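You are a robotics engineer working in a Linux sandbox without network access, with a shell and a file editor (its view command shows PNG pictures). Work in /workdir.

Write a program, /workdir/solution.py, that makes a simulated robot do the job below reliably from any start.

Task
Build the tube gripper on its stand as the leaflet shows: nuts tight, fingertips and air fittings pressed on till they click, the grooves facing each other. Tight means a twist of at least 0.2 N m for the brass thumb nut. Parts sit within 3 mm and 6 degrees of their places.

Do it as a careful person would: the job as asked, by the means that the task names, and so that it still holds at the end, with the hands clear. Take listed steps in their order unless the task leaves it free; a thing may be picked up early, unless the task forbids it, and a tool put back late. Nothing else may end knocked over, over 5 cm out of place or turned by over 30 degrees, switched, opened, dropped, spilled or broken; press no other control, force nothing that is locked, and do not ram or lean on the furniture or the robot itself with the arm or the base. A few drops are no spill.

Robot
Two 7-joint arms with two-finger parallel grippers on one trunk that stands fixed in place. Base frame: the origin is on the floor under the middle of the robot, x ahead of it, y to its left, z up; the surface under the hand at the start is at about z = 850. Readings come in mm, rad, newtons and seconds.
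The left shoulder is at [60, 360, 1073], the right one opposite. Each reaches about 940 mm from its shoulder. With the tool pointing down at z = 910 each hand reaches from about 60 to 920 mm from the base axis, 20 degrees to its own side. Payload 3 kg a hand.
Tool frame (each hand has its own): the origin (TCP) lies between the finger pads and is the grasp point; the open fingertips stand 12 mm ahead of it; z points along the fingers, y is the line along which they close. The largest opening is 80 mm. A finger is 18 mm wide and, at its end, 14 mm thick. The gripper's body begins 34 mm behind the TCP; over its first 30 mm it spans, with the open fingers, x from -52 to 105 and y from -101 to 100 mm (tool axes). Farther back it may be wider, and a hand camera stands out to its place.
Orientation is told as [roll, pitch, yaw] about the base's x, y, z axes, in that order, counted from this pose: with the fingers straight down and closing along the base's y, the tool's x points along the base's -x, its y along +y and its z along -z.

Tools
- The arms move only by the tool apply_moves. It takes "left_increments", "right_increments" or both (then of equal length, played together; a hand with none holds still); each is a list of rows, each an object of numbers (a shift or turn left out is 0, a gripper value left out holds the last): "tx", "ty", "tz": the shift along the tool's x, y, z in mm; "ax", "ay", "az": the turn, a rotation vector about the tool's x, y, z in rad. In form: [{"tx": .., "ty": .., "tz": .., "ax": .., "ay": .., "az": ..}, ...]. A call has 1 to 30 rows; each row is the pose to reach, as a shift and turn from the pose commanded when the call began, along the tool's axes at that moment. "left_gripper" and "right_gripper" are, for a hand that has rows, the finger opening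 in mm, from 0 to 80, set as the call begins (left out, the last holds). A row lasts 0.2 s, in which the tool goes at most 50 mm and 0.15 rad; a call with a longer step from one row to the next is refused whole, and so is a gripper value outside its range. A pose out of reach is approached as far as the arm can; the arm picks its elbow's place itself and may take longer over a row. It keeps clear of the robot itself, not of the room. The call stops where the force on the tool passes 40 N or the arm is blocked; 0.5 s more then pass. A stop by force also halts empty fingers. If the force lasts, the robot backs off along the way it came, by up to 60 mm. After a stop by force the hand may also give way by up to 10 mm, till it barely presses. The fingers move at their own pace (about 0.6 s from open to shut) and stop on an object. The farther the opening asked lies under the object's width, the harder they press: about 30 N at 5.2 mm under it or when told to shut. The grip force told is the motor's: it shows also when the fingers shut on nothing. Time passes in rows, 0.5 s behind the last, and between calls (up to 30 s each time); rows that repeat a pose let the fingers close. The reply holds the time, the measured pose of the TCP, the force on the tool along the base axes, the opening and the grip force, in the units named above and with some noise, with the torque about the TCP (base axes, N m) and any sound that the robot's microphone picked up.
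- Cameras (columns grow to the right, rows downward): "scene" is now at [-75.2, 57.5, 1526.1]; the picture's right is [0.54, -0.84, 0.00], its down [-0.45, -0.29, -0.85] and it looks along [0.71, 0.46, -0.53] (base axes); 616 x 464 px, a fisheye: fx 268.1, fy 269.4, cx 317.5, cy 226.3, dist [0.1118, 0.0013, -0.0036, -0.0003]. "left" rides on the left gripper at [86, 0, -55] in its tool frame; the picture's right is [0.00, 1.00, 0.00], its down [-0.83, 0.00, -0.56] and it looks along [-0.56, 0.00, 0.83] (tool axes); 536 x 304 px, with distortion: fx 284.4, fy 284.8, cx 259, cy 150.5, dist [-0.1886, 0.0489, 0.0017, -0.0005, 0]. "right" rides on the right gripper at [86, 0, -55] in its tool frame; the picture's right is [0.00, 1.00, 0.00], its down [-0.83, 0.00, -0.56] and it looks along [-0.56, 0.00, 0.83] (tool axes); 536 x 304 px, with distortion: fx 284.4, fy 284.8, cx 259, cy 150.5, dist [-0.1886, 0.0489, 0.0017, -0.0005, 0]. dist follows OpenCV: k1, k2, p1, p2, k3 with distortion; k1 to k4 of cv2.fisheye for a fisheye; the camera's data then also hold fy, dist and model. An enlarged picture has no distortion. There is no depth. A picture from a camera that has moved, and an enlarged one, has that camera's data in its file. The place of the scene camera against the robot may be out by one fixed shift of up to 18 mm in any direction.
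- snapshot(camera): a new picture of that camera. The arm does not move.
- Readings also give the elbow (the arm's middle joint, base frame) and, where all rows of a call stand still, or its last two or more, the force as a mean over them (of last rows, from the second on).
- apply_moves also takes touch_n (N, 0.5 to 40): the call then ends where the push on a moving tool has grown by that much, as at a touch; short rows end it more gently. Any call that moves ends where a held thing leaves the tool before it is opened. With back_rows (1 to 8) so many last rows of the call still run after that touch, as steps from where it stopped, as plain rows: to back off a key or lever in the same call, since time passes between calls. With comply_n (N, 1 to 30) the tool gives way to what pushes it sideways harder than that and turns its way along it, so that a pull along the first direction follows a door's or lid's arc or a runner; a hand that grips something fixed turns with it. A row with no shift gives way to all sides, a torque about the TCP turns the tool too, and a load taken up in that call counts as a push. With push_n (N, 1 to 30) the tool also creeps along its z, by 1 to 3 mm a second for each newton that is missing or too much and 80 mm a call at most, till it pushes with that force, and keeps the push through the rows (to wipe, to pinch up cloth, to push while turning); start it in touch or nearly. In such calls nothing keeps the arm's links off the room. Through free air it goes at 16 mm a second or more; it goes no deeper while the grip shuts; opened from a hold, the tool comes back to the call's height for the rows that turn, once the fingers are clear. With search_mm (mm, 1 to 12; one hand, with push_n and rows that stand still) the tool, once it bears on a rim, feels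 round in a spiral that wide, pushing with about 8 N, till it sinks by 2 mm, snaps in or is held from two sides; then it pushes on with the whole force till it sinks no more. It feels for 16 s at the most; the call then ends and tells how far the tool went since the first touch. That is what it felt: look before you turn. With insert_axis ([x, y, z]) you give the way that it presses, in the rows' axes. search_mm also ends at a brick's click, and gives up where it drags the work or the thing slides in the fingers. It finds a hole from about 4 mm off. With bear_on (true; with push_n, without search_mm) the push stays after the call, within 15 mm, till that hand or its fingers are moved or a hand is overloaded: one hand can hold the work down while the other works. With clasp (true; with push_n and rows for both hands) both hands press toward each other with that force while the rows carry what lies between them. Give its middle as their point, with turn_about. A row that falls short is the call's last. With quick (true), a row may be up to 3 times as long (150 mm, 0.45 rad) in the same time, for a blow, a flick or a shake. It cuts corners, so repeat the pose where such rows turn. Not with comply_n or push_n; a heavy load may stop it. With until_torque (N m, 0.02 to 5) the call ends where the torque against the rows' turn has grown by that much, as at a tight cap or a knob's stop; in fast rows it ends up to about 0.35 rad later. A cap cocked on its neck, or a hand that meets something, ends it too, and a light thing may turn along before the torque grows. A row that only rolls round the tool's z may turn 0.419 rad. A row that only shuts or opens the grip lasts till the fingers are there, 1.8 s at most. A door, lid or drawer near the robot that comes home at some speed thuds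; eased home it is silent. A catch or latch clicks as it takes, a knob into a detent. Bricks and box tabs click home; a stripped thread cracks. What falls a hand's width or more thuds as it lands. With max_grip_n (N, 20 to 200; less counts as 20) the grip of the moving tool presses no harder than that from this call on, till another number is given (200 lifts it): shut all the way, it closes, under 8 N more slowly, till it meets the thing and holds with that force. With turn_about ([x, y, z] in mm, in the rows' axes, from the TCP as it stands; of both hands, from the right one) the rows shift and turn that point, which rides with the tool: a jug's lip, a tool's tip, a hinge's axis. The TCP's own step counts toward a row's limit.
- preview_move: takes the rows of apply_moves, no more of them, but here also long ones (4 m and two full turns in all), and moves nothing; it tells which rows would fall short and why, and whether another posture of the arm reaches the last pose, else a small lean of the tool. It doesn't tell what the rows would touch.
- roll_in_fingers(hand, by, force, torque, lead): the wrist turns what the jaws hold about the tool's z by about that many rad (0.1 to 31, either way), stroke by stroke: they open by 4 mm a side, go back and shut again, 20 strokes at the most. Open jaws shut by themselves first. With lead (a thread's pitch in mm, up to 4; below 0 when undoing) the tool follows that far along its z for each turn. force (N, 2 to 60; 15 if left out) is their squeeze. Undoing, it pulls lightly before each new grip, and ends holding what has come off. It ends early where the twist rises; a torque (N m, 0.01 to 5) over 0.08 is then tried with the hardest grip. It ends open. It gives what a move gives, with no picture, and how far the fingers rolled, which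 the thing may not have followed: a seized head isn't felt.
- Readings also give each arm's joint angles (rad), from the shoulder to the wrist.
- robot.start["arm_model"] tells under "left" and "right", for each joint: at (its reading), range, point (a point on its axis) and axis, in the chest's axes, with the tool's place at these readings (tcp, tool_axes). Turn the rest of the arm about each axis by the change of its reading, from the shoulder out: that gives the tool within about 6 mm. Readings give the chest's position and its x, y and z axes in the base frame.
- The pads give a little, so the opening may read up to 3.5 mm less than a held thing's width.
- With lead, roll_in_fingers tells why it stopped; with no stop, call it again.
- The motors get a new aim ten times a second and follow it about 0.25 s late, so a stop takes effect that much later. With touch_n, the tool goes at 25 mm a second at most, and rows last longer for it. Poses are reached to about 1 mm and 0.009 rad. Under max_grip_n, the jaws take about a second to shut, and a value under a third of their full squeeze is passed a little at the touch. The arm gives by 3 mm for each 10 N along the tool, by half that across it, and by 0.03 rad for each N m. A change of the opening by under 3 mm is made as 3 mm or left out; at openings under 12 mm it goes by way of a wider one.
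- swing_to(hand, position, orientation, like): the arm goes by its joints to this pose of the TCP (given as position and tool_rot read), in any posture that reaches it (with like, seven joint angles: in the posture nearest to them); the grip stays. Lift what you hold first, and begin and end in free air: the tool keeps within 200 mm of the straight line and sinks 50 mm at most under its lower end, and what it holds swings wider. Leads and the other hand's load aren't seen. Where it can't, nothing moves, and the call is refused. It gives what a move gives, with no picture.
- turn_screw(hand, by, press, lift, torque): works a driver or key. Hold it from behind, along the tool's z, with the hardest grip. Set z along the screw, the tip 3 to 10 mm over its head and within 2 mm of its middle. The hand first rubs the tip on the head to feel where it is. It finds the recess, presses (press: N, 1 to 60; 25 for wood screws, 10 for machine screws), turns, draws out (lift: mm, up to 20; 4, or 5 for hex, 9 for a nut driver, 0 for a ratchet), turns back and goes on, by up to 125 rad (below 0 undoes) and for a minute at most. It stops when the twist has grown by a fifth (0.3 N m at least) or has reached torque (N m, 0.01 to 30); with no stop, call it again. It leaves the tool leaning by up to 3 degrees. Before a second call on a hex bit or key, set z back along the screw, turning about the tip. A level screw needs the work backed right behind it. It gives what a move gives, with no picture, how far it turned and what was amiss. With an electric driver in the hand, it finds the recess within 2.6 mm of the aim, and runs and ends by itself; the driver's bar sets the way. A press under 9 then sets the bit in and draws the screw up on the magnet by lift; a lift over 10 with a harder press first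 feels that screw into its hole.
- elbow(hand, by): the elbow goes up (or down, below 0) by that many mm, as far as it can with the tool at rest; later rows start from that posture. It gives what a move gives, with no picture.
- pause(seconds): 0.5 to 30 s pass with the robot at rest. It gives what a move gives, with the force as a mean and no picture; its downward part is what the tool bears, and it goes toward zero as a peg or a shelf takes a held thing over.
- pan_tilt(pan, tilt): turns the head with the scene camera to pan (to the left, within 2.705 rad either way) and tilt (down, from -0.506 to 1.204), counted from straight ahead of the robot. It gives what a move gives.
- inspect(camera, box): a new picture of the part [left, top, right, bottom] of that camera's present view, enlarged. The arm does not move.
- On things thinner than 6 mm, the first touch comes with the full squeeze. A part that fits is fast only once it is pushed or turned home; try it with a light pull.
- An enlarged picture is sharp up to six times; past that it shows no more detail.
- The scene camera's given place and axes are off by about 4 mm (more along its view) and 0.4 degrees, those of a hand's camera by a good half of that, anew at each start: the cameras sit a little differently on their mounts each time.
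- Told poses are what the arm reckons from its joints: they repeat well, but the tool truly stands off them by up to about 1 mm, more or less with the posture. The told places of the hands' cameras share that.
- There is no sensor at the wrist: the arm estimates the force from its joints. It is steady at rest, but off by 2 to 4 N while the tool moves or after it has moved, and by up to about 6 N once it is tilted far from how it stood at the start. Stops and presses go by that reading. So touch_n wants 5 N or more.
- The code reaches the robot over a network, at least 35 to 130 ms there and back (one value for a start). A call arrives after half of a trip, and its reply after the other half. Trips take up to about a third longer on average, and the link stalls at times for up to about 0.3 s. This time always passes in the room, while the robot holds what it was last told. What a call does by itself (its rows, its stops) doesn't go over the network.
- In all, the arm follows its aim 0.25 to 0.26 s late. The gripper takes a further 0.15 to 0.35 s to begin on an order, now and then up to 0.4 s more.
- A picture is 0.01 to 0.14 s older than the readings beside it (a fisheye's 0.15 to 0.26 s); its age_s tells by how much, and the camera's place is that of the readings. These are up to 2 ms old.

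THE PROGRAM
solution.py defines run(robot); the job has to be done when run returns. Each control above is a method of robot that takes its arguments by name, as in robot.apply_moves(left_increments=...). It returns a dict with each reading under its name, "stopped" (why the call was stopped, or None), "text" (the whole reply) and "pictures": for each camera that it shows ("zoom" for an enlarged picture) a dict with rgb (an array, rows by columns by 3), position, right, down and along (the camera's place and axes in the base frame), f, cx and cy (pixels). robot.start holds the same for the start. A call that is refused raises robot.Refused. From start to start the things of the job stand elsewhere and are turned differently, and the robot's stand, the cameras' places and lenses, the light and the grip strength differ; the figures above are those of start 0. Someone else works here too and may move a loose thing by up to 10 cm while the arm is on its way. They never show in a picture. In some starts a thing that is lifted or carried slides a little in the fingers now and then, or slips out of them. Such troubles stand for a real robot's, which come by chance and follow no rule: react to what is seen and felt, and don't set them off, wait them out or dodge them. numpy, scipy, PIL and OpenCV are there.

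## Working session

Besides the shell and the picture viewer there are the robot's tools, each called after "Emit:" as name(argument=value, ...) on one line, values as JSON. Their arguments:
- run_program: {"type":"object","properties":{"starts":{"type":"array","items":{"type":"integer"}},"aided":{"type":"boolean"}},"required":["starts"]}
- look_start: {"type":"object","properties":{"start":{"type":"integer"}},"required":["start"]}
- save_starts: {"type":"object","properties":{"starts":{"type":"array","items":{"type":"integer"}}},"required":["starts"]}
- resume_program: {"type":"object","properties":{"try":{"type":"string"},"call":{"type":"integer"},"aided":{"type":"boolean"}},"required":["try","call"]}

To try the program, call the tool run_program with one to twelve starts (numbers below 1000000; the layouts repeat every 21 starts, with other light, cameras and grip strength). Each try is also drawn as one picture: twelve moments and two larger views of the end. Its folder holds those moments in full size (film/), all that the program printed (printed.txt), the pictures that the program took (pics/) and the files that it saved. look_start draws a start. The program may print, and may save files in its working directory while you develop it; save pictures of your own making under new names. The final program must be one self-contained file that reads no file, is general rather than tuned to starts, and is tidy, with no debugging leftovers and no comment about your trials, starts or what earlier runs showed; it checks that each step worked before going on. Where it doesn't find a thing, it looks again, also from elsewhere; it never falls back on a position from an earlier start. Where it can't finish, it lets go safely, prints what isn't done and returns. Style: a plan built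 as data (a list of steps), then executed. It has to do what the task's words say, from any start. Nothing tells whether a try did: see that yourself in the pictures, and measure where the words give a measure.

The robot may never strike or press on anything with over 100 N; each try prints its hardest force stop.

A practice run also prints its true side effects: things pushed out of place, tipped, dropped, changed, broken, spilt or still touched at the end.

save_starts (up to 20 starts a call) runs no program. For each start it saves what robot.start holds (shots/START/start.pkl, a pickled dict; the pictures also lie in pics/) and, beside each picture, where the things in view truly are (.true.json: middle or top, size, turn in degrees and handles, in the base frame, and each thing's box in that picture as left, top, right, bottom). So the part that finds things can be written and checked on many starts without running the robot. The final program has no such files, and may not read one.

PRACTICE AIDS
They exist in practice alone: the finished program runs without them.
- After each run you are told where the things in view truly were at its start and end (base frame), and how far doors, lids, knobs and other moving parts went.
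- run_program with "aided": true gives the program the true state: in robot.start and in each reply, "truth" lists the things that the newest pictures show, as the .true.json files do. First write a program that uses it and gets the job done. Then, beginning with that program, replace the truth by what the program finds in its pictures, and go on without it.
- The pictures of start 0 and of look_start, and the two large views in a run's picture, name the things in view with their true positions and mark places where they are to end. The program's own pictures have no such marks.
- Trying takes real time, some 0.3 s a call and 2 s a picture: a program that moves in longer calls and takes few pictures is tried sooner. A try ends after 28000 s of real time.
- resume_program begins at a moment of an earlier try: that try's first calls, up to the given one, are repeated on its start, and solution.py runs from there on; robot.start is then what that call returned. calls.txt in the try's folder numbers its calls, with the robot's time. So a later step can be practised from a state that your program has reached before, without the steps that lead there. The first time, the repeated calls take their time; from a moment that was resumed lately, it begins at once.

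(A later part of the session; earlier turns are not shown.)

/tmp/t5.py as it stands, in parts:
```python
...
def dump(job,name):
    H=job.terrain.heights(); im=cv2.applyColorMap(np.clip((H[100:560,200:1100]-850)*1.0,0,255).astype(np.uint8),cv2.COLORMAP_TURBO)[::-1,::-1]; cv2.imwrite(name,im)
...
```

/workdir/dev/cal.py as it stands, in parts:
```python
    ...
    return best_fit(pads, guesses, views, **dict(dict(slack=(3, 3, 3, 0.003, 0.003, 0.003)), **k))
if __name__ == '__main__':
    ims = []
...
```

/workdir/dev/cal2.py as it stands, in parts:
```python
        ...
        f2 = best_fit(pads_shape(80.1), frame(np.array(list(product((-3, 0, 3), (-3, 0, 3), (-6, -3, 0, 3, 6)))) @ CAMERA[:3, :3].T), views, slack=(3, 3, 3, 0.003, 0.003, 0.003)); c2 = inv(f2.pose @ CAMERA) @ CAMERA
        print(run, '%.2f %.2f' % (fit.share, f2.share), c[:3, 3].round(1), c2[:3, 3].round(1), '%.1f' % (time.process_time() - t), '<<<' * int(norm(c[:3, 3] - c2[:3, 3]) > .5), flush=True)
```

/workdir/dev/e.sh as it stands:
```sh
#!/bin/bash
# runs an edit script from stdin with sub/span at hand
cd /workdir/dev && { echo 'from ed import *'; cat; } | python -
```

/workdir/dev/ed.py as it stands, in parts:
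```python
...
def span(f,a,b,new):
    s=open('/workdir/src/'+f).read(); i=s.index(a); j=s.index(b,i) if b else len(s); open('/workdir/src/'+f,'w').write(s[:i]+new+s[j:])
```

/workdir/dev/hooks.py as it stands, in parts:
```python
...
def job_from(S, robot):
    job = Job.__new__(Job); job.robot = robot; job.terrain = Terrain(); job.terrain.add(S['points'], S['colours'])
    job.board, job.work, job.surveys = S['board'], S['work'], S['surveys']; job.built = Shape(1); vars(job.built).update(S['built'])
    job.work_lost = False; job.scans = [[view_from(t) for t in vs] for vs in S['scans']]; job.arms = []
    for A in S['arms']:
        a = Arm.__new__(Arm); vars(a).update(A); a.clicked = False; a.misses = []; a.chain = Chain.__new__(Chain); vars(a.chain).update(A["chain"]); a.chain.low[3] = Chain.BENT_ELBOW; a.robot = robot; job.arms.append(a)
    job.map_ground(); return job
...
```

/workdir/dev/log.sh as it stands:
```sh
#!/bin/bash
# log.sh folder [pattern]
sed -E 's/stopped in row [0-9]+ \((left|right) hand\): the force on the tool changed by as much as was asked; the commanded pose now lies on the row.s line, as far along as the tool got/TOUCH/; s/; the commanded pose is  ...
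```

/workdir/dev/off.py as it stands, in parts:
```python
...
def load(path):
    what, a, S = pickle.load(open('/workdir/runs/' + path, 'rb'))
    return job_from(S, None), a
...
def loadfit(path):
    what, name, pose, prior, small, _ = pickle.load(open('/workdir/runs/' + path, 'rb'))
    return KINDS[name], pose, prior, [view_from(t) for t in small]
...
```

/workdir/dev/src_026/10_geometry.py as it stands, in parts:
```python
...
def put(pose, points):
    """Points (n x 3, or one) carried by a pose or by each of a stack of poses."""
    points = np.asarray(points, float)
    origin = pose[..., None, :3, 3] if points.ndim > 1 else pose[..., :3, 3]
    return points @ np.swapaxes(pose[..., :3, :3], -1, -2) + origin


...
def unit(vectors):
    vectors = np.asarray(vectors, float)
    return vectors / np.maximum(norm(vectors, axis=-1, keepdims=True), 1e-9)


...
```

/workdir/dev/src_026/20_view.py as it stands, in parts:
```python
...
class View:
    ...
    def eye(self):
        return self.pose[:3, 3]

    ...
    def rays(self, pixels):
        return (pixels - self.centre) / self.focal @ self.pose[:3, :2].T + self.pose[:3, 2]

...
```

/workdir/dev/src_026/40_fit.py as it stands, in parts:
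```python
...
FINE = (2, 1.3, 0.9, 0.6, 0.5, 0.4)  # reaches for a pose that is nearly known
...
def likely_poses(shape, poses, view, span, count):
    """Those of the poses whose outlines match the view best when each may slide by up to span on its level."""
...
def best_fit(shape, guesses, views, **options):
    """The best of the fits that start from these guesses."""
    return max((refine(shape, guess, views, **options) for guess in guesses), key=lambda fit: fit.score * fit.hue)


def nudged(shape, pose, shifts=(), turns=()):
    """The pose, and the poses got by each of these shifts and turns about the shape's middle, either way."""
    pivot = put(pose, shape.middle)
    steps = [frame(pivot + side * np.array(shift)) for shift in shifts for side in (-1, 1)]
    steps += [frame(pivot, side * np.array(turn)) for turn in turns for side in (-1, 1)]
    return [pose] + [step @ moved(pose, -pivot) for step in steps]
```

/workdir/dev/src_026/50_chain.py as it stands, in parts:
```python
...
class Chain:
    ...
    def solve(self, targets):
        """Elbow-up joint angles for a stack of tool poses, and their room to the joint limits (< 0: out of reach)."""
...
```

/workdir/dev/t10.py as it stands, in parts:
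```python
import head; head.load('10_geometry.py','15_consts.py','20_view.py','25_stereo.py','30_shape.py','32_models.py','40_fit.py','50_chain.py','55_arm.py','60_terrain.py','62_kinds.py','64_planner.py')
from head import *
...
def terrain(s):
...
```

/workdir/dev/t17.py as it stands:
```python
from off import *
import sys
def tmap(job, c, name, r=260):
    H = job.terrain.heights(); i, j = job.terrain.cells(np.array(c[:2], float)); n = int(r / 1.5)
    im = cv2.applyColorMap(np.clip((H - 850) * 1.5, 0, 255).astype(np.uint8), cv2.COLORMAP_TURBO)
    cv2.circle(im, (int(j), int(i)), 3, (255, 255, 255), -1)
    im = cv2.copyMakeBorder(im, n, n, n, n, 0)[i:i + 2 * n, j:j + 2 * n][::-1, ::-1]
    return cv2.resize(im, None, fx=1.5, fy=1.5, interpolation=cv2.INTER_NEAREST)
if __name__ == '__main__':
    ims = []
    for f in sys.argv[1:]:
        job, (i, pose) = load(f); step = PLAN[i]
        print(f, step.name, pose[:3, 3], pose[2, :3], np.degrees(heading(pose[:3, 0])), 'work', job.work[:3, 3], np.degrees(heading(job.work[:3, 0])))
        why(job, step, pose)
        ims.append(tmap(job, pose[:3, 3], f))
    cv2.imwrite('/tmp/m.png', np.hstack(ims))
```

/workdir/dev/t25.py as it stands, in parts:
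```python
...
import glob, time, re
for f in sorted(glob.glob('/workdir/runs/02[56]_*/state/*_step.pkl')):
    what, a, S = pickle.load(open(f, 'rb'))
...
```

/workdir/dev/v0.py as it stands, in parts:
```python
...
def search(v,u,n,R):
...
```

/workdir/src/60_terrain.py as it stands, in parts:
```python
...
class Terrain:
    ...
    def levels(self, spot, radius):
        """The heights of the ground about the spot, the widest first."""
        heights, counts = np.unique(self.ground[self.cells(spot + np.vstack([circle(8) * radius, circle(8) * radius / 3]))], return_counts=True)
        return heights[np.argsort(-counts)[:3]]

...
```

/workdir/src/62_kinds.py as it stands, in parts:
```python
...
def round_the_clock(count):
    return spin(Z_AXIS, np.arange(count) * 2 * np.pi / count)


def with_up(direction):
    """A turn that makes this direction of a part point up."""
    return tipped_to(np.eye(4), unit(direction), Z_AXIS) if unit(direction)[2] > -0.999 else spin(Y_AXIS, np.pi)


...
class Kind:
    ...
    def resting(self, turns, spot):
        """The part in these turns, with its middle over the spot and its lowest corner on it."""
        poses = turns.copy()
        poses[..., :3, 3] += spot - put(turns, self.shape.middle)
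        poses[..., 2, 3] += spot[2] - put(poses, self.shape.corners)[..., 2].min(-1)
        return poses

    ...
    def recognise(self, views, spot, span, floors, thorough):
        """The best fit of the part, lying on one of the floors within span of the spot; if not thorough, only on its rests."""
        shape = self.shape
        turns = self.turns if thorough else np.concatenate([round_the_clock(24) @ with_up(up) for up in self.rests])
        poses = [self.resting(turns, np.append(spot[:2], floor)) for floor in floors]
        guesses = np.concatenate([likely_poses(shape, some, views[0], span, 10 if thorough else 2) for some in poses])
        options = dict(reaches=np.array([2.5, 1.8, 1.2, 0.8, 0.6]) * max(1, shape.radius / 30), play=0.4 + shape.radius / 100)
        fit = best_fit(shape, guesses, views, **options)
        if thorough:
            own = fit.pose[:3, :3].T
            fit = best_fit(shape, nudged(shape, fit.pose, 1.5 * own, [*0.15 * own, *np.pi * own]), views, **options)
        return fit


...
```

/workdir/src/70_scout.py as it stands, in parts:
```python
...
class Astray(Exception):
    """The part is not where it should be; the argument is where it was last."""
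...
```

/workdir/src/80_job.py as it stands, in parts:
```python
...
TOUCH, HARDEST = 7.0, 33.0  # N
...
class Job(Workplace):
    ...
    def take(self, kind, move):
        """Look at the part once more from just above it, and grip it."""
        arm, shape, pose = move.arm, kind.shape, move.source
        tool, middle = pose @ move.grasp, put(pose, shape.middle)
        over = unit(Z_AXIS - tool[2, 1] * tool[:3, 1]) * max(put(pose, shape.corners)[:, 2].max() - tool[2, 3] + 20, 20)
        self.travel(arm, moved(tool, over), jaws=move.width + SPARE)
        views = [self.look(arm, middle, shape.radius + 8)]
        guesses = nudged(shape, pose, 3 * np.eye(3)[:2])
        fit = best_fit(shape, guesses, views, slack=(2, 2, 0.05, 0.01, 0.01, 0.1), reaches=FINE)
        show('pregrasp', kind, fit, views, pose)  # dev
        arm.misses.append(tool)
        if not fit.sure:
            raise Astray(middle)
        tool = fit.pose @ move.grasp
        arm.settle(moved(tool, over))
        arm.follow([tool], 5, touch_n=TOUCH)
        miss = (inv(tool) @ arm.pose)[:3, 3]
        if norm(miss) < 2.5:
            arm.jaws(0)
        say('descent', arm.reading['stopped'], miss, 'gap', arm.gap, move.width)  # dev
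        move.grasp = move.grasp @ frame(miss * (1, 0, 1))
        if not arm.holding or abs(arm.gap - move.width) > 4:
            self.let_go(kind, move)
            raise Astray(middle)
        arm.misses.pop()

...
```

View /tmp/a.png

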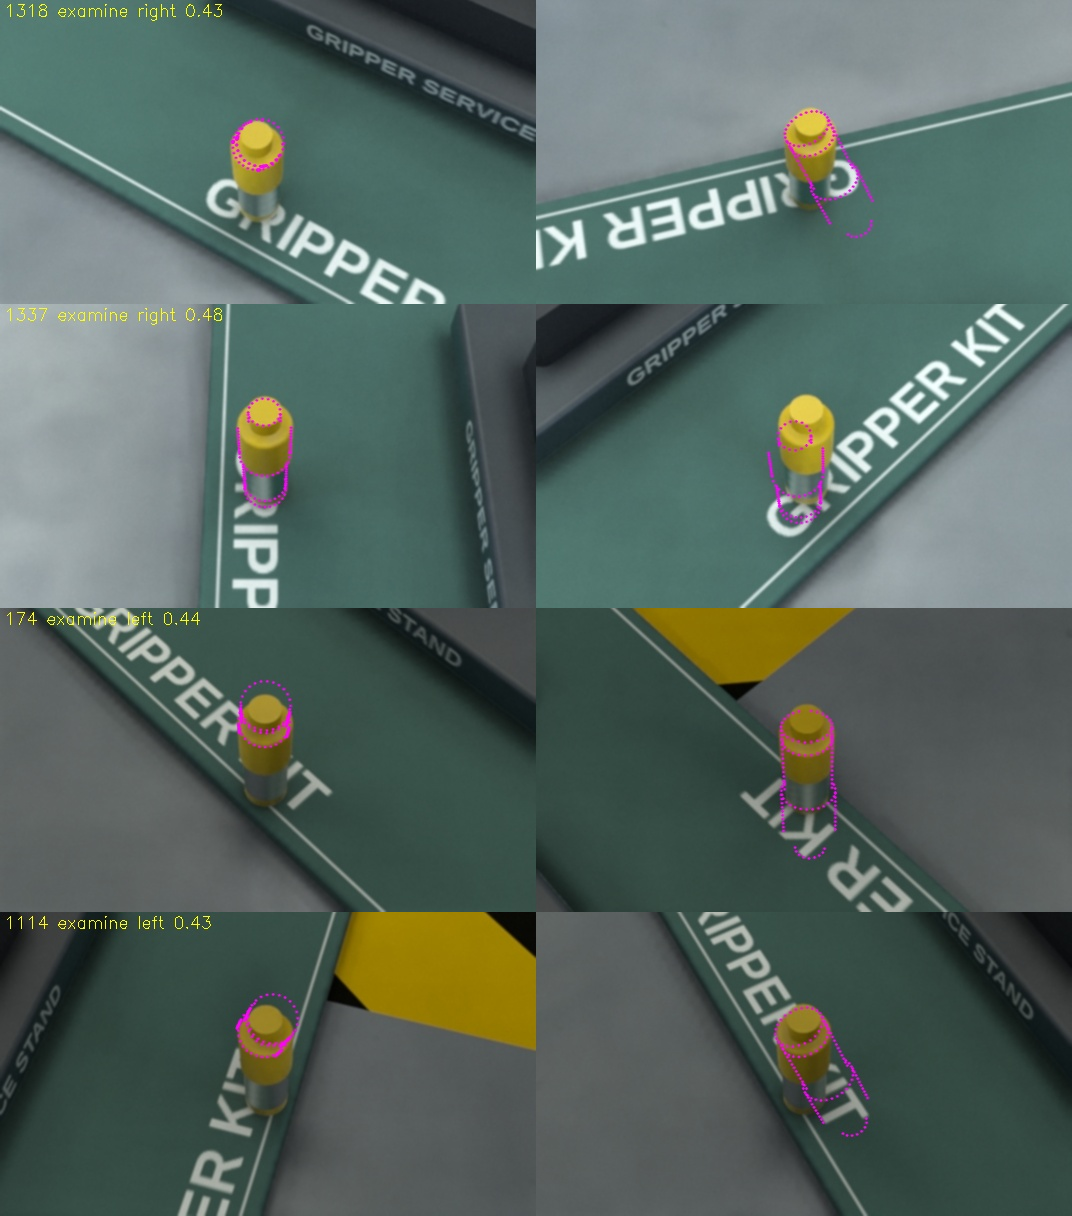

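```bash
cd /workdir/dev && cat > exam.py <<'EOF'
"""Regression set of stored close-ups: python exam.py builds /tmp/exam.pkl (file, spot, floors)."""
from off import *
import glob, os
def spot_of(views):
    A = np.zeros((3, 3)); b = np.zeros(3)
    for v in views:
        d = unit(v.rays(v.size / 2)); M = np.eye(3) - np.outer(d, d); A += M; b += M @ v.eye
    return np.linalg.solve(A, b)
if __name__ == '__main__':
    out = []
    for run in sorted(glob.glob('/workdir/runs/0[2-9][0-9]_*')):
        if os.path.basename(run) < '025': continue
        states = sorted(glob.glob(run + '/state/*_step.pkl'))
        if not states: continue
        job = job_from(pickle.load(open(states[0], 'rb'))[2], None)
        for f in sorted(glob.glob(run + '/fits/*_examine.pkl')):
            f = f.replace('/workdir/runs/', '')
            kind, pose, prior, views = loadfit(f)
            spot = spot_of(views)
            out.append((f, spot, job.terrain.levels(spot, kind.shape.radius)))
    pickle.dump(out, open('/workdir/dev/exam.pkl', 'wb')); print(len(out))
EOF
python exam.py
cat > t26.py <<'EOF'
from exam import *
import time
def variant(self, views, spot, span, floors):
    shape = self.shape
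    searches = [(self.turns, views[0], 7), (self.turns, views[1], 4)] + [(round_the_clock(1 if self.round and up[2] else 36) @ with_up(up), view, 1) for up in self.rests for view in views]
    guesses = np.concatenate([likely_poses(shape, self.resting(turns, np.append(spot[:2], floor)), view, span, count) for floor in floors for turns, view, count in searches])
    options = dict(reaches=np.array([2.5, 1.8, 1.2, 0.8, 0.6]) * max(1, shape.radius / 30), play=0.4 + shape.radius / 100)
    fit = best_fit(shape, guesses, views, **options)
    own = fit.pose[:3, :3].T
    return best_fit(shape, nudged(shape, fit.pose, 1.5 * own, [*0.15 * own, *np.pi * own]), views, **options)
data = pickle.load(open('exam.pkl', 'rb'))[int(sys.argv[1])::2]
T = np.zeros(2); n = np.zeros(2)
for f, spot, floors in data:
    kind, pose, prior, views = loadfit(f); span = 0.3 * kind.shape.radius + 10
    t = time.process_time(); a = kind.recognise(views, spot, span, floors, True); T[0] += time.process_time() - t
    t = time.process_time(); b = variant(kind, views, spot, span, floors); T[1] += time.process_time() - t
    qa, qb = a.share * a.hue, b.share * b.hue; n += (qa > .55, qb > .55)
    if abs(qa - qb) > .06 and max(qa, qb) > .45: print(f, kind.name, '%.2f %.2f' % (qa, qb), put(a.pose, kind.shape.middle).round(), put(b.pose, kind.shape.middle).round(), b.pose[2, :3], flush=True)
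print(len(data), n, T / len(data))
EOF
(python t26.py 0 > /tmp/e0.txt &  python t26.py 1 > /tmp/e1.txt; wait); cat /tmp/e0.txt /tmp/e1.txt
```

```text
449
Still running in the background as job /tmp/bash_jobs.1000/b7e73ff686b0 (pid 8449).
```

```bash
cat /tmp/bash_jobs.1000/b7e73ff686b0/stdout | cut -c1-170
```

```text
449
025_start10/fits/0804_examine.pkl jaw sensor 0.65 0.86 [470. -12. 874.] [471. -12. 872.] [-0.  0.  1.]
026_start18/fits/1039_examine.pkl jaw sensor 0.41 0.87 [606. -90. 893.] [611. -89. 880.] [0. 0. 1.]
026_start2/fits/0207_examine.pkl finger 0.46 0.94 [707.  99. 899.] [681. 122. 884.] [0.14 0.95 0.27]
026_start6/fits/0842_examine.pkl air fitting 0.01 0.86 [ 548. -150.  869.] [ 550. -153.  866.] [ 1.    0.02 -0.02]
027_start22/fits/0174_examine.pkl jaw sensor 0.37 0.82 [546.  75. 882.] [540.  69. 880.] [0. 0. 1.]
027_start22/fits/1153_examine.pkl jaw sensor 0.17 0.82 [546.  63. 881.] [540.  69. 880.] [0. 0. 1.]
027_start23/fits/0960_examine.pkl jaw sensor 0.48 0.84 [551.  24. 874.] [548.  25. 881.] [-0.01 -0.01  1.  ]
027_start27/fits/0809_examine.pkl air fitting 0.01 0.82 [ 549. -148.  866.] [ 550. -153.  866.] [ 1.   -0.   -0.02]
027_start27/fits/0883_examine.pkl air fitting 0.50 0.79 [ 547. -148.  873.] [ 548. -151.  866.] [-1.   -0.   -0.02]
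027_start27/fits/1318_examine.pkl jaw sensor 0.33 0.75 [561.   3. 881.] [554.  -2. 880.] [-0.  0.  1.]
027_start27/fits/1337_examine.pkl jaw sensor 0.48 0.82 [554.   2. 872.] [554.  -2. 881.] [0. 0. 1.]
027_start35/fits/1004_examine.pkl jaw sensor 0.31 0.91 [416.   6. 872.] [409.  -1. 873.] [-0.  0.  1.]
027_start39/fits/1155_examine.pkl jaw sensor 0.41 0.83 [606. -89. 891.] [610. -88. 880.] [ 0. -0.  1.]
225 [186. 198.] [1.48 2.25]
025_start10/fits/0164_examine.pkl finger 0.46 0.53 [707. -76. 864.] [706. -77. 858.] [ 0.05  1.   -0.02]
025_start10/fits/0614_examine.pkl fingertip 0.57 0.50 [632. -45. 871.] [632. -44. 870.] [-0.02  1.    0.02]
026_start18/fits/1077_examine.pkl jaw sensor 0.54 0.86 [562.  84. 888.] [566.  83. 880.] [-0. -0.  1.]
026_start19/fits/0179_examine.pkl finger 0.58 0.78 [533.  79. 868.] [538.  79. 877.] [ 0.01 -0.91  0.42]
027_start27/fits/1469_examine.pkl jaw sensor 0.20 0.52 [ 680. -107.  879.] [667. -81. 900.] [ 0.98 -0.04 -0.18]
027_start39/fits/1244_examine.pkl jaw sensor 0.74 0.92 [621. 133. 898.] [620. 133. 900.] [ 0.01 -0.    1.  ]
224 [187. 187.] [1.49 2.25]
```

```bash
cd /workdir && dev/e.sh <<'EOF'
span('62_kinds.py', "        turns = self.turns if thorough", "        options = dict(reaches", '''        searches = [(round_the_clock(1 if self.round and up[2] else 36) @ with_up(up), 2) for up in self.rests] + [(self.turns, 7)] * thorough
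        guesses = np.concatenate([likely_poses(shape, self.resting(turns, np.append(spot[:2], floor)), view, span, count)
                                  for (turns, count), floor, view in product(searches, floors, views[:1 + thorough])])
''')
EOF
python build.py; cd dev; R=../runs/027_start; python mont.py /tmp/a.png 2 0 1 ${R}39/fits/0721_pregrasp.jpg ${R}39/fits/0735_pregrasp.jpg ${R}39/fits/0990_pregrasp.jpg ${R}31/fits/0742_pregrasp.jpg ${R}22/fits/0333_seat.jpg ${R}23/fits/0631_seat.jpg; W=200 ./log.sh 027_start39 | awk '$1>=680 && $1<=900' | grep -v "swung\|likely" | head -60
```

```text
1904 lines
 684 961s examine left fingertip 0.93 score 72 at [798.7 215.9 859.1] up [-0. 0. 1.] low 848.0
 684 961s move left rest width 19.2 tcp in part [0. 0. 18.] pick [0. -21.] put [0. -45.] to [425. 0. 851.] up [0. 0. 1.] cpu 69 mem 210
 688 973s pregrasp fingertip 0.10 score -36 col 0.20 at [802.4 216. 862. ] up [-0. 0. 1.] low 851.0 d [3.71 0.14 0. ] [-0. 0. 2.] deg UNSURE
 688 973s ASTRAY (array([798.69, 215.88, 862.04]),)
 700 988s examine left fingertip 0.19 score -34 col 0.06 at [816.1 220. 869.4] up [0.6 0.55 -0.58] low 851.7 UNSURE
 718 1011s examine left fingertip 0.89 score 75 at [811.9 277.4 859.1] up [-0. 0. 1.] low 848.1
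 718 1011s move left rest width 19.2 tcp in part [0. 2.1 17.6] pick [-20. -19.] put [0. -45.] to [422. 3. 854.] up [0. 0.34 0.94] cpu 78 mem 210
 721 1019s pregrasp fingertip 0.45 score 6 at [813. 277.3 862. ] up [-0. 0. 1.] low 851.0 d [1.06 -0.1 -0. ] [0.1 0. 0.3] deg UNSURE
 721 1019s ASTRAY (array([811.95, 277.39, 862.04]),)
 732 1032s examine left fingertip 0.89 score 75 at [812. 277.3 859.4] up [-0. 0. 1.] low 848.4
 732 1032s move left rest width 19.2 tcp in part [0. 1. 17.9] pick [-10. -20.] put [-10. -0.] to [425. 0. 851.] up [0. 0. 1.] cpu 83 mem 210
 735 1040s pregrasp fingertip 0.49 score 11 at [809. 278.2 862. ] up [-0. -0. 1.] low 851.0 d [-2.97 0.91 -0. ] [0. -0.1 0.4] deg UNSURE
 735 1040s ASTRAY (array([811.97, 277.33, 862.02]),)
 746 1052s examine left fingertip 0.90 score 76 at [812.1 277.4 859.3] up [-0. 0. 1.] low 848.3
 746 1052s move left rest width 19.2 tcp in part [0. 1. 17.9] pick [-10. -19.] put [-10. -0.] to [425. 0. 851.] up [0. 0. 1.] cpu 89 mem 210
 749 1060s pregrasp fingertip 0.50 score 11 at [808.6 277.9 862. ] up [-0. -0. 1.] low 851.0 d [-3.43 0.51 -0. ] [-0. -0.2 0.2] deg UNSURE
 749 1060s ASTRAY (array([812.06, 277.42, 862.03]),)
 760 1072s examine left fingertip 0.89 score 75 at [812. 277.4 859.1] up [-0. 0. 1.] low 848.1
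 760 1072s move left rest width 19.2 tcp in part [0. 3.1 20.5] pick [-20. -20.] put [0. -45.] to [422. 3. 854.] up [0. 0.34 0.94] cpu 94 mem 211
 763 1080s pregrasp fingertip 0.46 score 7 at [809. 278. 862.] up [-0. -0. 1.] low 851.0 d [-3.02 0.63 0. ] [0.1 -0.1 -0.6] deg UNSURE
 763 1080s ASTRAY (array([812.04, 277.36, 862.03]),)
 774 1092s examine left fingertip 0.89 score 74 at [812. 277.1 859.2] up [-0. 0. 1.] low 848.2
 774 1092s move left rest width 19.2 tcp in part [0. 4.8 20.6] pick [-5. -20.] put [-5. -45.] to [425. 0. 851.] up [0. 0. 1.] cpu 99 mem 214
 777 1100s pregrasp fingertip 0.57 score 20 at [809.3 278. 862. ] up [-0. -0.01 1. ] low 850.9 d [-2.68 0.85 -0. ] [-0.1 -0.5 0.2] deg
 782 1106s descent None [-0.16 0.21 0.15] gap 18.4 19.2
 785 1114s ASTRAY (array([475.45, 42.55, 918.26]),)
 795 1124s examine left fingertip 0.38 score -4 col 0.07 at [491.6 32.9 864.3] up [0.05 0.66 0.75] low 849.0 UNSURE
 813 1148s examine left fingertip 0.97 score 83 at [436. 106.6 858.8] up [1. 0. -0.] low 849.1
 813 1148s move right rest width 20.0 tcp in part [8.2 0. 16.8] pick [-25. 139.] put [45. 135.] to [422. 13. 854.] up [0.34 0. 0.94] cpu 108 mem 217
 820 1169s pregrasp fingertip 0.69 score 30 at [438.1 105.8 860.6] up [1. 0. -0.01] low 850.9 d [2.07 -0.77 -0.02] [0.3 0.4 0.5] deg
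 823 1173s descent None [-0.12 -0.4 -0.2 ] gap 19.4 20.0
 827 1179s in hand fingertip 0.92 score 52 at [426. 9.1 878.7] up [0.34 -0.01 0.94] low 865.0 d [0.82 -0.93 -0.91] [-0. -0.4 -0.1] deg
 846 1210s examine left fingertip 0.97 score 75 at [419.8 14.6 860.6] up [0.01 -0. 1. ] low 849.5
 846 1210s move left final width 20.0 tcp in part [0. 0. 22.] pick [0. -45.] put [0. -90.] to [663. 201. 963.] up [0. 0. 1.] cpu 110 mem 219
 849 1216s pregrasp fingertip 0.72 score 35 at [419.2 15.4 862.1] up [-0. -0. 1.] low 851.0 d [-0.68 0.81 -0.01] [-0.4 -0.4 1.2] deg
 854 1222s descent None [0.75 -0.26 0.44] gap 19.4 20.0
 858 1229s work 0.65 score 279 at [650. 187.9 922.2] up [-0. -0. 1.] low 858.8 d [-0.12 0.27 0.16] [0. -0. 0.2] deg
 860 1230s in hand fingertip 0.88 score 52 at [662.9 201.1 992.3] up [0.02 0. 1. ] low 981.1 d [-0. 0.14 -4.06] [1. 0. -0.4] deg
 860 1230s room 34.43
 864 1236s lower TOUCH [0.21 -0.41 4.97] [0.9, -0.3, 0.4]
 867 1238s work 0.67 score 256 at [650. 188.1 922.2] up [-0. -0. 1.] low 858.7 d [0.04 0.17 -0.07] [0. 0. -0.] deg
 867 1238s seat fingertip 0.93 score 57 at [662.7 201. 980. ] up [0.01 0. 1. ] low 968.9 d [0.13 -0.07 5.43] [0.3 0.1 0.4] deg
 872 1245s touch left TOUCH [0.22 -0.42 -0.01] slant 0.0 heading -90.0 0.4
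 873 1246s push [0.2 0. -0.4] [-0.1, 1.3, 3.8] None
 874 1247s push [0.2 -0.1 -0.4] [-1.1, 1.2, 5.6] None
 875 1248s push [0.3 -0.1 -0.5] [-2.1, 2.2, 9.6] None
 876 1249s push [0.4 0. -1.3] [-3.1, 1.8, 12.2] None
 877 1250s SOUND heard: snap 'snap'
 877 1250s push [0.3 0. -5.5] [-3.2, 1.7, 9.8] snap
 878 1252s ===== right air fitting
 888 1265s examine left air fitting 0.85 score 51 col 0.96 at [506. 6. 855.9] up [0.99 -0.15 -0.02] low 848.8
 888 1265s NO MOVE
 894 1277s touch left TOUCH [0.65 0.19 -3.3 ] slant 0.0 heading -105.0 0.6
 895 1280s dragged [-27.66 0. 0. ] None
```

View /tmp/a.png

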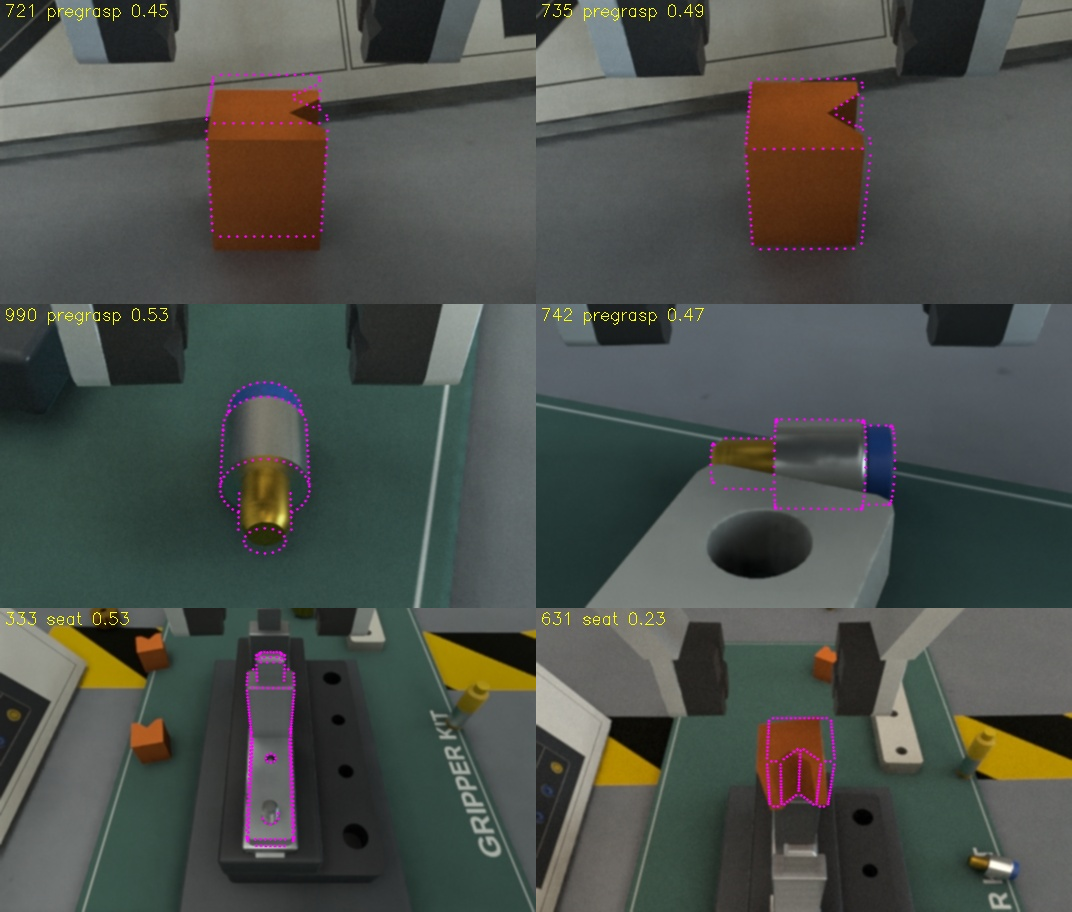

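```bash
cd /workdir/dev && cat > lows.py <<'EOF'
import re, glob, numpy as np
np.set_printoptions(precision=1, suppress=True)
for f in sorted(glob.glob('/workdir/runs/02[5-9]_*/log.txt')):
    D = {'left': [], 'right': []}; W = []; P = []; L = []
    for l in open(f):
        m = re.search(r'examine (\w+) (.*?) share (\S+).* at \[(.*?)\].* low (\S+)', l)
        if m and float(m.group(3)) > .68 and 'UNSURE' not in l:
            low = float(m.group(5)); d = min(low - 851, low - 859, key=abs)
            if abs(d) < 4.5: D[m.group(1)].append(d)
        m = re.search(r' work .* low (\S+)', l)
        if m: W.append(float(m.group(1)) - 859)
        m = re.search(r'pregrasp .* share (\S+)', l)
        if m: P.append(float(m.group(1)))
        m = re.search(r'touch (\w+) TOUCH \[(.*?)\]', l)
        if m: L.append(m.group(1)[0] + m.group(2).split()[2])
    print(f.split('/')[-2], *['%s %.1f+-%.1f' % (k[0], np.mean(v), np.std(v)) for k, v in D.items() if v], 'work %.1f' % np.mean(W), 'pregrasp %.2f' % np.median(P), sorted(P)[:3], L[:4])
EOF
python lows.py
cat > t27.py <<'EOF'
from off import *
import glob
from collections import defaultdict
S = defaultdict(list)
for f in sorted(glob.glob('/workdir/runs/02[5-7]_*/fits/*_pregrasp.pkl')):
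    kind, pose, prior, views = loadfit(f.replace('/workdir/runs/', '')); shape = kind.shape; r = []
    for sz in (0.05, 0.7, 1.5):
        fit = best_fit(shape, nudged(shape, prior, 3 * np.eye(3)[:2]), views, slack=(2, 2, sz, 0.01, 0.01, 0.1), reaches=FINE)
        r.append((fit.share * fit.hue, (put(fit.pose, shape.middle) - put(prior, shape.middle))[2]))
    r = np.array(r)
    if r[:, 0].min() < .6: print(f[14:-13].replace('/fits', ''), kind.name, r.ravel().round(2))
    if r[:, 0].max() > .45: S[kind.name].append(r)
for k, v in S.items():
    v = np.array(v); print(k, len(v), 'share', v[:, :, 0].mean(0), 'dz mean', v[:, :, 1].mean(0), 'sd', v[:, :, 1].std(0))
EOF
python t27.py
```

```text
025_start0 l -1.4+-0.5 r -0.5+-0.4 work -0.4 pregrasp 0.71 [0.02, 0.47, 0.58] []
025_start10 l -0.6+-0.8 r -0.9+-0.3 work 0.9 pregrasp 0.80 [0.28, 0.61, 0.68] []
025_start11 l -0.9+-0.9 r 1.0+-0.2 work 0.9 pregrasp 0.82 [0.69, 0.7, 0.73] []
025_start14 l -0.6+-0.3 work nan pregrasp nan [] []
025_start16 l -0.8+-0.6 r 0.7+-0.4 work 0.4 pregrasp 0.76 [0.15, 0.72, 0.73] []
025_start17 l 0.0+-0.8 r -0.0+-0.4 work 0.6 pregrasp 0.82 [0.65, 0.72, 0.74] []
026_start14 l -0.8+-0.6 r 0.1+-0.3 work 1.0 pregrasp 0.78 [0.65, 0.67, 0.73] []
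026_start18 l -0.8+-0.4 r 0.2+-0.4 work 0.3 pregrasp 0.77 [0.02, 0.63, 0.69] []
026_start19 l -0.9+-0.8 r -0.9+-0.4 work 0.2 pregrasp 0.80 [0.64, 0.69, 0.7] []
026_start2 l -0.4+-0.8 r -0.2+-0.4 work 0.3 pregrasp 0.80 [0.63, 0.66, 0.69] []
026_start4 l -1.7+-0.9 r -0.0+-0.3 work 0.4 pregrasp 0.78 [0.67, 0.69, 0.7] []
026_start6 l -0.7+-0.6 r -0.2+-0.6 work 0.2 pregrasp 0.82 [0.62, 0.72, 0.73] []
027_start22 l -0.7+-0.6 r 0.6+-0.4 work 0.8 pregrasp 0.81 [0.17, 0.6, 0.67] []
027_start23 l 0.3+-0.5 r -0.1+-0.4 work 0.9 pregrasp 0.79 [0.6, 0.62, 0.66] []
027_start25 l -1.5+-0.7 r 0.2+-0.2 work 0.6 pregrasp 0.80 [0.66, 0.71, 0.73] []
027_start27 l 0.3+-0.4 r -0.2+-0.6 work 0.6 pregrasp 0.76 [0.65, 0.68, 0.72] []
027_start28 l -0.7+-0.6 r -0.2+-0.3 work 0.4 pregrasp 0.79 [0.23, 0.65, 0.71] []
027_start31 l -1.0+-0.9 r 0.0+-0.3 work 0.3 pregrasp 0.79 [0.47, 0.59, 0.63] []
027_start35 l -1.1+-0.8 r 0.1+-0.4 work 0.2 pregrasp 0.84 [0.64, 0.66, 0.69] []
027_start39 l -2.0+-1.4 r 0.0+-0.2 work -0.3 pregrasp 0.66 [0.1, 0.45, 0.46] []
025_start0/0283 thumb nut [ 0.   -0.    0.   -0.02  0.   -0.28]
025_start0/0347 thumb nut [ 0.58 -0.    0.63 -0.81  0.68 -1.75]
025_start0/0757 fingertip [ 0.47 -0.    0.95 -1.66  0.95 -1.7 ]
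025_start0/1181 jaw sensor [ 0.58 -0.    0.7  -1.1   0.9  -2.53]
025_start10/0617 fingertip [ 0.28 -0.    0.28 -0.18  0.31 -0.68]
025_start16/0767 air fitting [ 0.01 -0.    0.01 -0.04  0.01 -0.18]
026_start18/0931 air fitting [ 0.   -0.    0.   -0.04  0.    0.  ]
027_start22/0519 thumb nut [ 0.12 -0.    0.11 -0.19  0.12 -0.38]
027_start23/0123 gripper body [ 0.6  -0.03  0.67 -1.27  0.7  -1.79]
027_start28/0700 fingertip [ 0.09  0.    0.09  0.02  0.09 -0.06]
027_start31/0615 fingertip [ 0.59 -0.01  0.77 -1.27  0.8  -1.57]
027_start31/0742 air fitting [ 0.47 -0.    0.47 -0.2   0.48 -0.36]
027_start39/0139 gripper body [ 0.58 -0.02  0.73 -2.37  0.74 -2.58]
027_start39/0688 fingertip [0.04 0.   0.04 0.13 0.04 0.24]
027_start39/0721 fingertip [ 0.45 -0.    0.47 -0.48  0.96 -2.73]
027_start39/0735 fingertip [ 0.49 -0.    0.68 -1.48  0.93 -2.82]
027_start39/0749 fingertip [ 0.5  -0.    0.59 -0.7   0.92 -2.95]
027_start39/0763 fingertip [ 0.46  0.    0.51 -0.57  0.96 -2.73]
027_start39/0777 fingertip [ 0.57 -0.    0.62 -0.49  0.94 -2.88]
027_start39/0990 air fitting [ 0.53 -0.    0.68 -1.17  0.8  -2.57]
thumb nut 52 share [0.72 0.73 0.74] dz mean [ 0.   -0.02 -0.04] sd [0.   0.36 0.61]
gripper body 22 share [0.69 0.76 0.76] dz mean [-0.02 -1.18 -1.34] sd [0.01 0.65 0.71]
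finger 46 share [0.76 0.77 0.77] dz mean [-0.   -0.25 -0.38] sd [0.   0.48 0.68]
fingertip 67 share [0.81 0.89 0.92] dz mean [-0.01 -0.52 -0.79] sd [0.01 0.52 0.84]
air fitting 72 share [0.81 0.84 0.85] dz mean [-0.   -0.38 -0.65] sd [0.   0.32 0.57]
jaw sensor 46 share [0.84 0.87 0.88] dz mean [-0.   -0.41 -0.61] sd [0.   0.37 0.62]
numpy/_core/fromnumeric.py:3860: RuntimeWarning: Mean of empty slice.
  return _methods._mean(a, axis=axis, dtype=dtype,
numpy/_core/_methods.py:144: RuntimeWarning: invalid value encountered in scalar divide
  ret = ret.dtype.type(ret / rcount)
```

```bash
cd /workdir && dev/e.sh <<'EOF'
sub('80_job.py', "slack=(2, 2, 0.05, 0.01, 0.01, 0.1), reaches=FINE)", "slack=(2, 2, 1.5, 0.01, 0.01, 0.1), reaches=FINE)")
sub('80_job.py', '''        if not fit.sure:
            raise Astray(middle)
        tool = fit.pose''', '''        if fit.share * fit.hue < 0.42:
            raise Astray(middle)
        tool = fit.pose''')
EOF
python build.py; cd dev; W=200 ./log.sh 027_start28 | awk '$1>=680 && $1<=830' | grep -v "swung" | head -40; python t17.py 027_start28/state/0727_nomove.pkl 027_start28/state/0769_nomove.pkl | cut -c1-250
```

```text
1904 lines
 680 1033s proof stopped in row 4 (left hand): the torque grew by the amount asked 0.25
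 683 1037s ===== right fingertip
 683 1037s likely fingertip [(0.88, [799.0, -93.0]), (0.78, [823.0, -178.0])]
 697 1061s examine right fingertip 0.90 score 76 col 0.73 at [800.1 -92.7 870.1] up [-0. -0. 1.] low 859.1
 697 1061s move right final width 19.2 tcp in part [0. 0. 21.] pick [-0. -5.] put [0. -180.] to [731. 48. 964.] up [0. 0. 1.] cpu 70 mem 253
 700 1067s pregrasp fingertip 0.23 score -21 col 0.20 at [797.5 -92.6 870.1] up [-0. -0. 1.] low 859.0 d [-2.68 0.09 0. ] [-0.1 0.1 4.1] deg UNSURE
 700 1067s ASTRAY (array([800.14, -92.68, 870.05]),)
 710 1078s examine right fingertip 0.48 score 13 col 0.05 at [803.6 -72.8 878.6] up [-0.6 0.69 0.4 ] low 861.5 UNSURE
 717 1085s likely fingertip [(0.88, [806.0, -32.0]), (0.79, [823.0, -177.0])]
 727 1098s examine right fingertip 0.96 score 81 col 0.76 at [807.9 -29.6 870.4] up [0. -0.01 1. ] low 859.3
 727 1098s NO MOVE
 733 1108s touch right TOUCH [-0.3 0.15 -0.06] slant 11.46 heading 150.0 -1.4
 734 1110s dragged [0. 28.85 0. ] None
 737 1114s HOP None [28.6 22.36 -22.25] [-0.1 -0.2 1.79] [0.36 1.24 0.41 0.45 -0.56 1.38 -2.01] [0.38 0.87 0.06 1.02 -0.01 1.16 -0.36]
 737 1114s by way of home
 751 1140s examine right fingertip 0.37 score -4 col 0.09 at [835.9 -6.6 871.8] up [0.39 0.92 0.01] low 858.8 UNSURE
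 759 1151s likely fingertip [(0.8, [818.0, -53.0]), (0.77, [823.0, -178.0])]
 769 1163s examine right fingertip 0.92 score 88 at [819.9 -51.9 869.9] up [-0. -0. 1.] low 858.9
 769 1163s NO MOVE
 775 1176s touch right TOUCH [0.18 0.12 -0.03] slant 20.05 heading 165.0 -0.7
 776 1178s dragged [-26.65 -11.04 0. ] None
 787 1193s examine right fingertip 0.94 score 83 at [797.5 -63.5 869.1] up [0. -1. -0.01] low 859.0
 787 1193s move right rest width 22.0 tcp in part [6.8 -8.6 11. ] pick [5. 119.] put [5. 0.] to [504. -11. 861.] up [0. -1. 0.] cpu 87 mem 253
 790 1202s pregrasp fingertip 0.94 score 82 at [797. -63.4 869.1] up [-0.01 -1. -0.01] low 859.0 d [-0.47 0.01 -0. ] [-0.3 -0.2 -0.1] deg
 795 1208s descent None [-0.44 0.8 0.11] gap 21.6 22.0
 799 1216s in hand fingertip 0.94 score 94 at [505.2 -0.2 876.8] up [-0.01 -1. 0. ] low 866.6 d [0.77 -0.09 0.43] [0.1 0.7 0.1] deg
 812 1232s examine right fingertip 0.91 score 89 at [504.1 0.2 860.5] up [-0. -1. 0.] low 850.5
 812 1232s move left rest width 19.2 tcp in part [0. -7.8 16.5] pick [-30. -90.] put [40. -135.] to [501. -3. 854.] up [0. -0.34 0.94] cpu 93 mem 253
 821 1257s pregrasp fingertip 0.83 score 47 at [504.1 0.3 861. ] up [0. -1. -0.02] low 850.8 d [-0.01 0.09 -0.01] [-0.9 -0.2 1.5] deg
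 826 1264s descent None [0.44 0.39 -0.35] gap 18.4 19.2
 830 1271s in hand fingertip 0.96 score 52 at [505. 1.6 877.8] up [-0.02 -0.28 0.96] low 864.2 d [1.19 1.33 -2.11] [3.4 -2. -0.4] deg
027_start28/state/0727_nomove.pkl right fingertip [807.93 -29.6  859.08] [ 0.   -0.01  1.  ] 116.71939994268936 work [718.83  60.76 858.16] -89.8257522440399
take left 0 min inf {}
take right 0 min inf {}
seat left 13 min 0.1 {-180: (0, 0), -90: (0, 0), 0: (0, 0)}
seat right 13 min 1.3 {-180: (0, 0), 0: (0, 0), 90: (0, 0)}
027_start28/state/0769_nomove.pkl right fingertip [819.91 -51.91 859.06] [-0. -0.  1.] 116.57968174076929 work [718.83  60.76 858.16] -89.8257522440399
take left 0 min inf {}
take right 0 min inf {}
seat left 13 min 0.1 {-180: (0, 0), -90: (0, 0), 0: (0, 0)}
seat right 13 min 1.3 {-180: (0, 0), 0: (0, 0), 90: (0, 0)}
```

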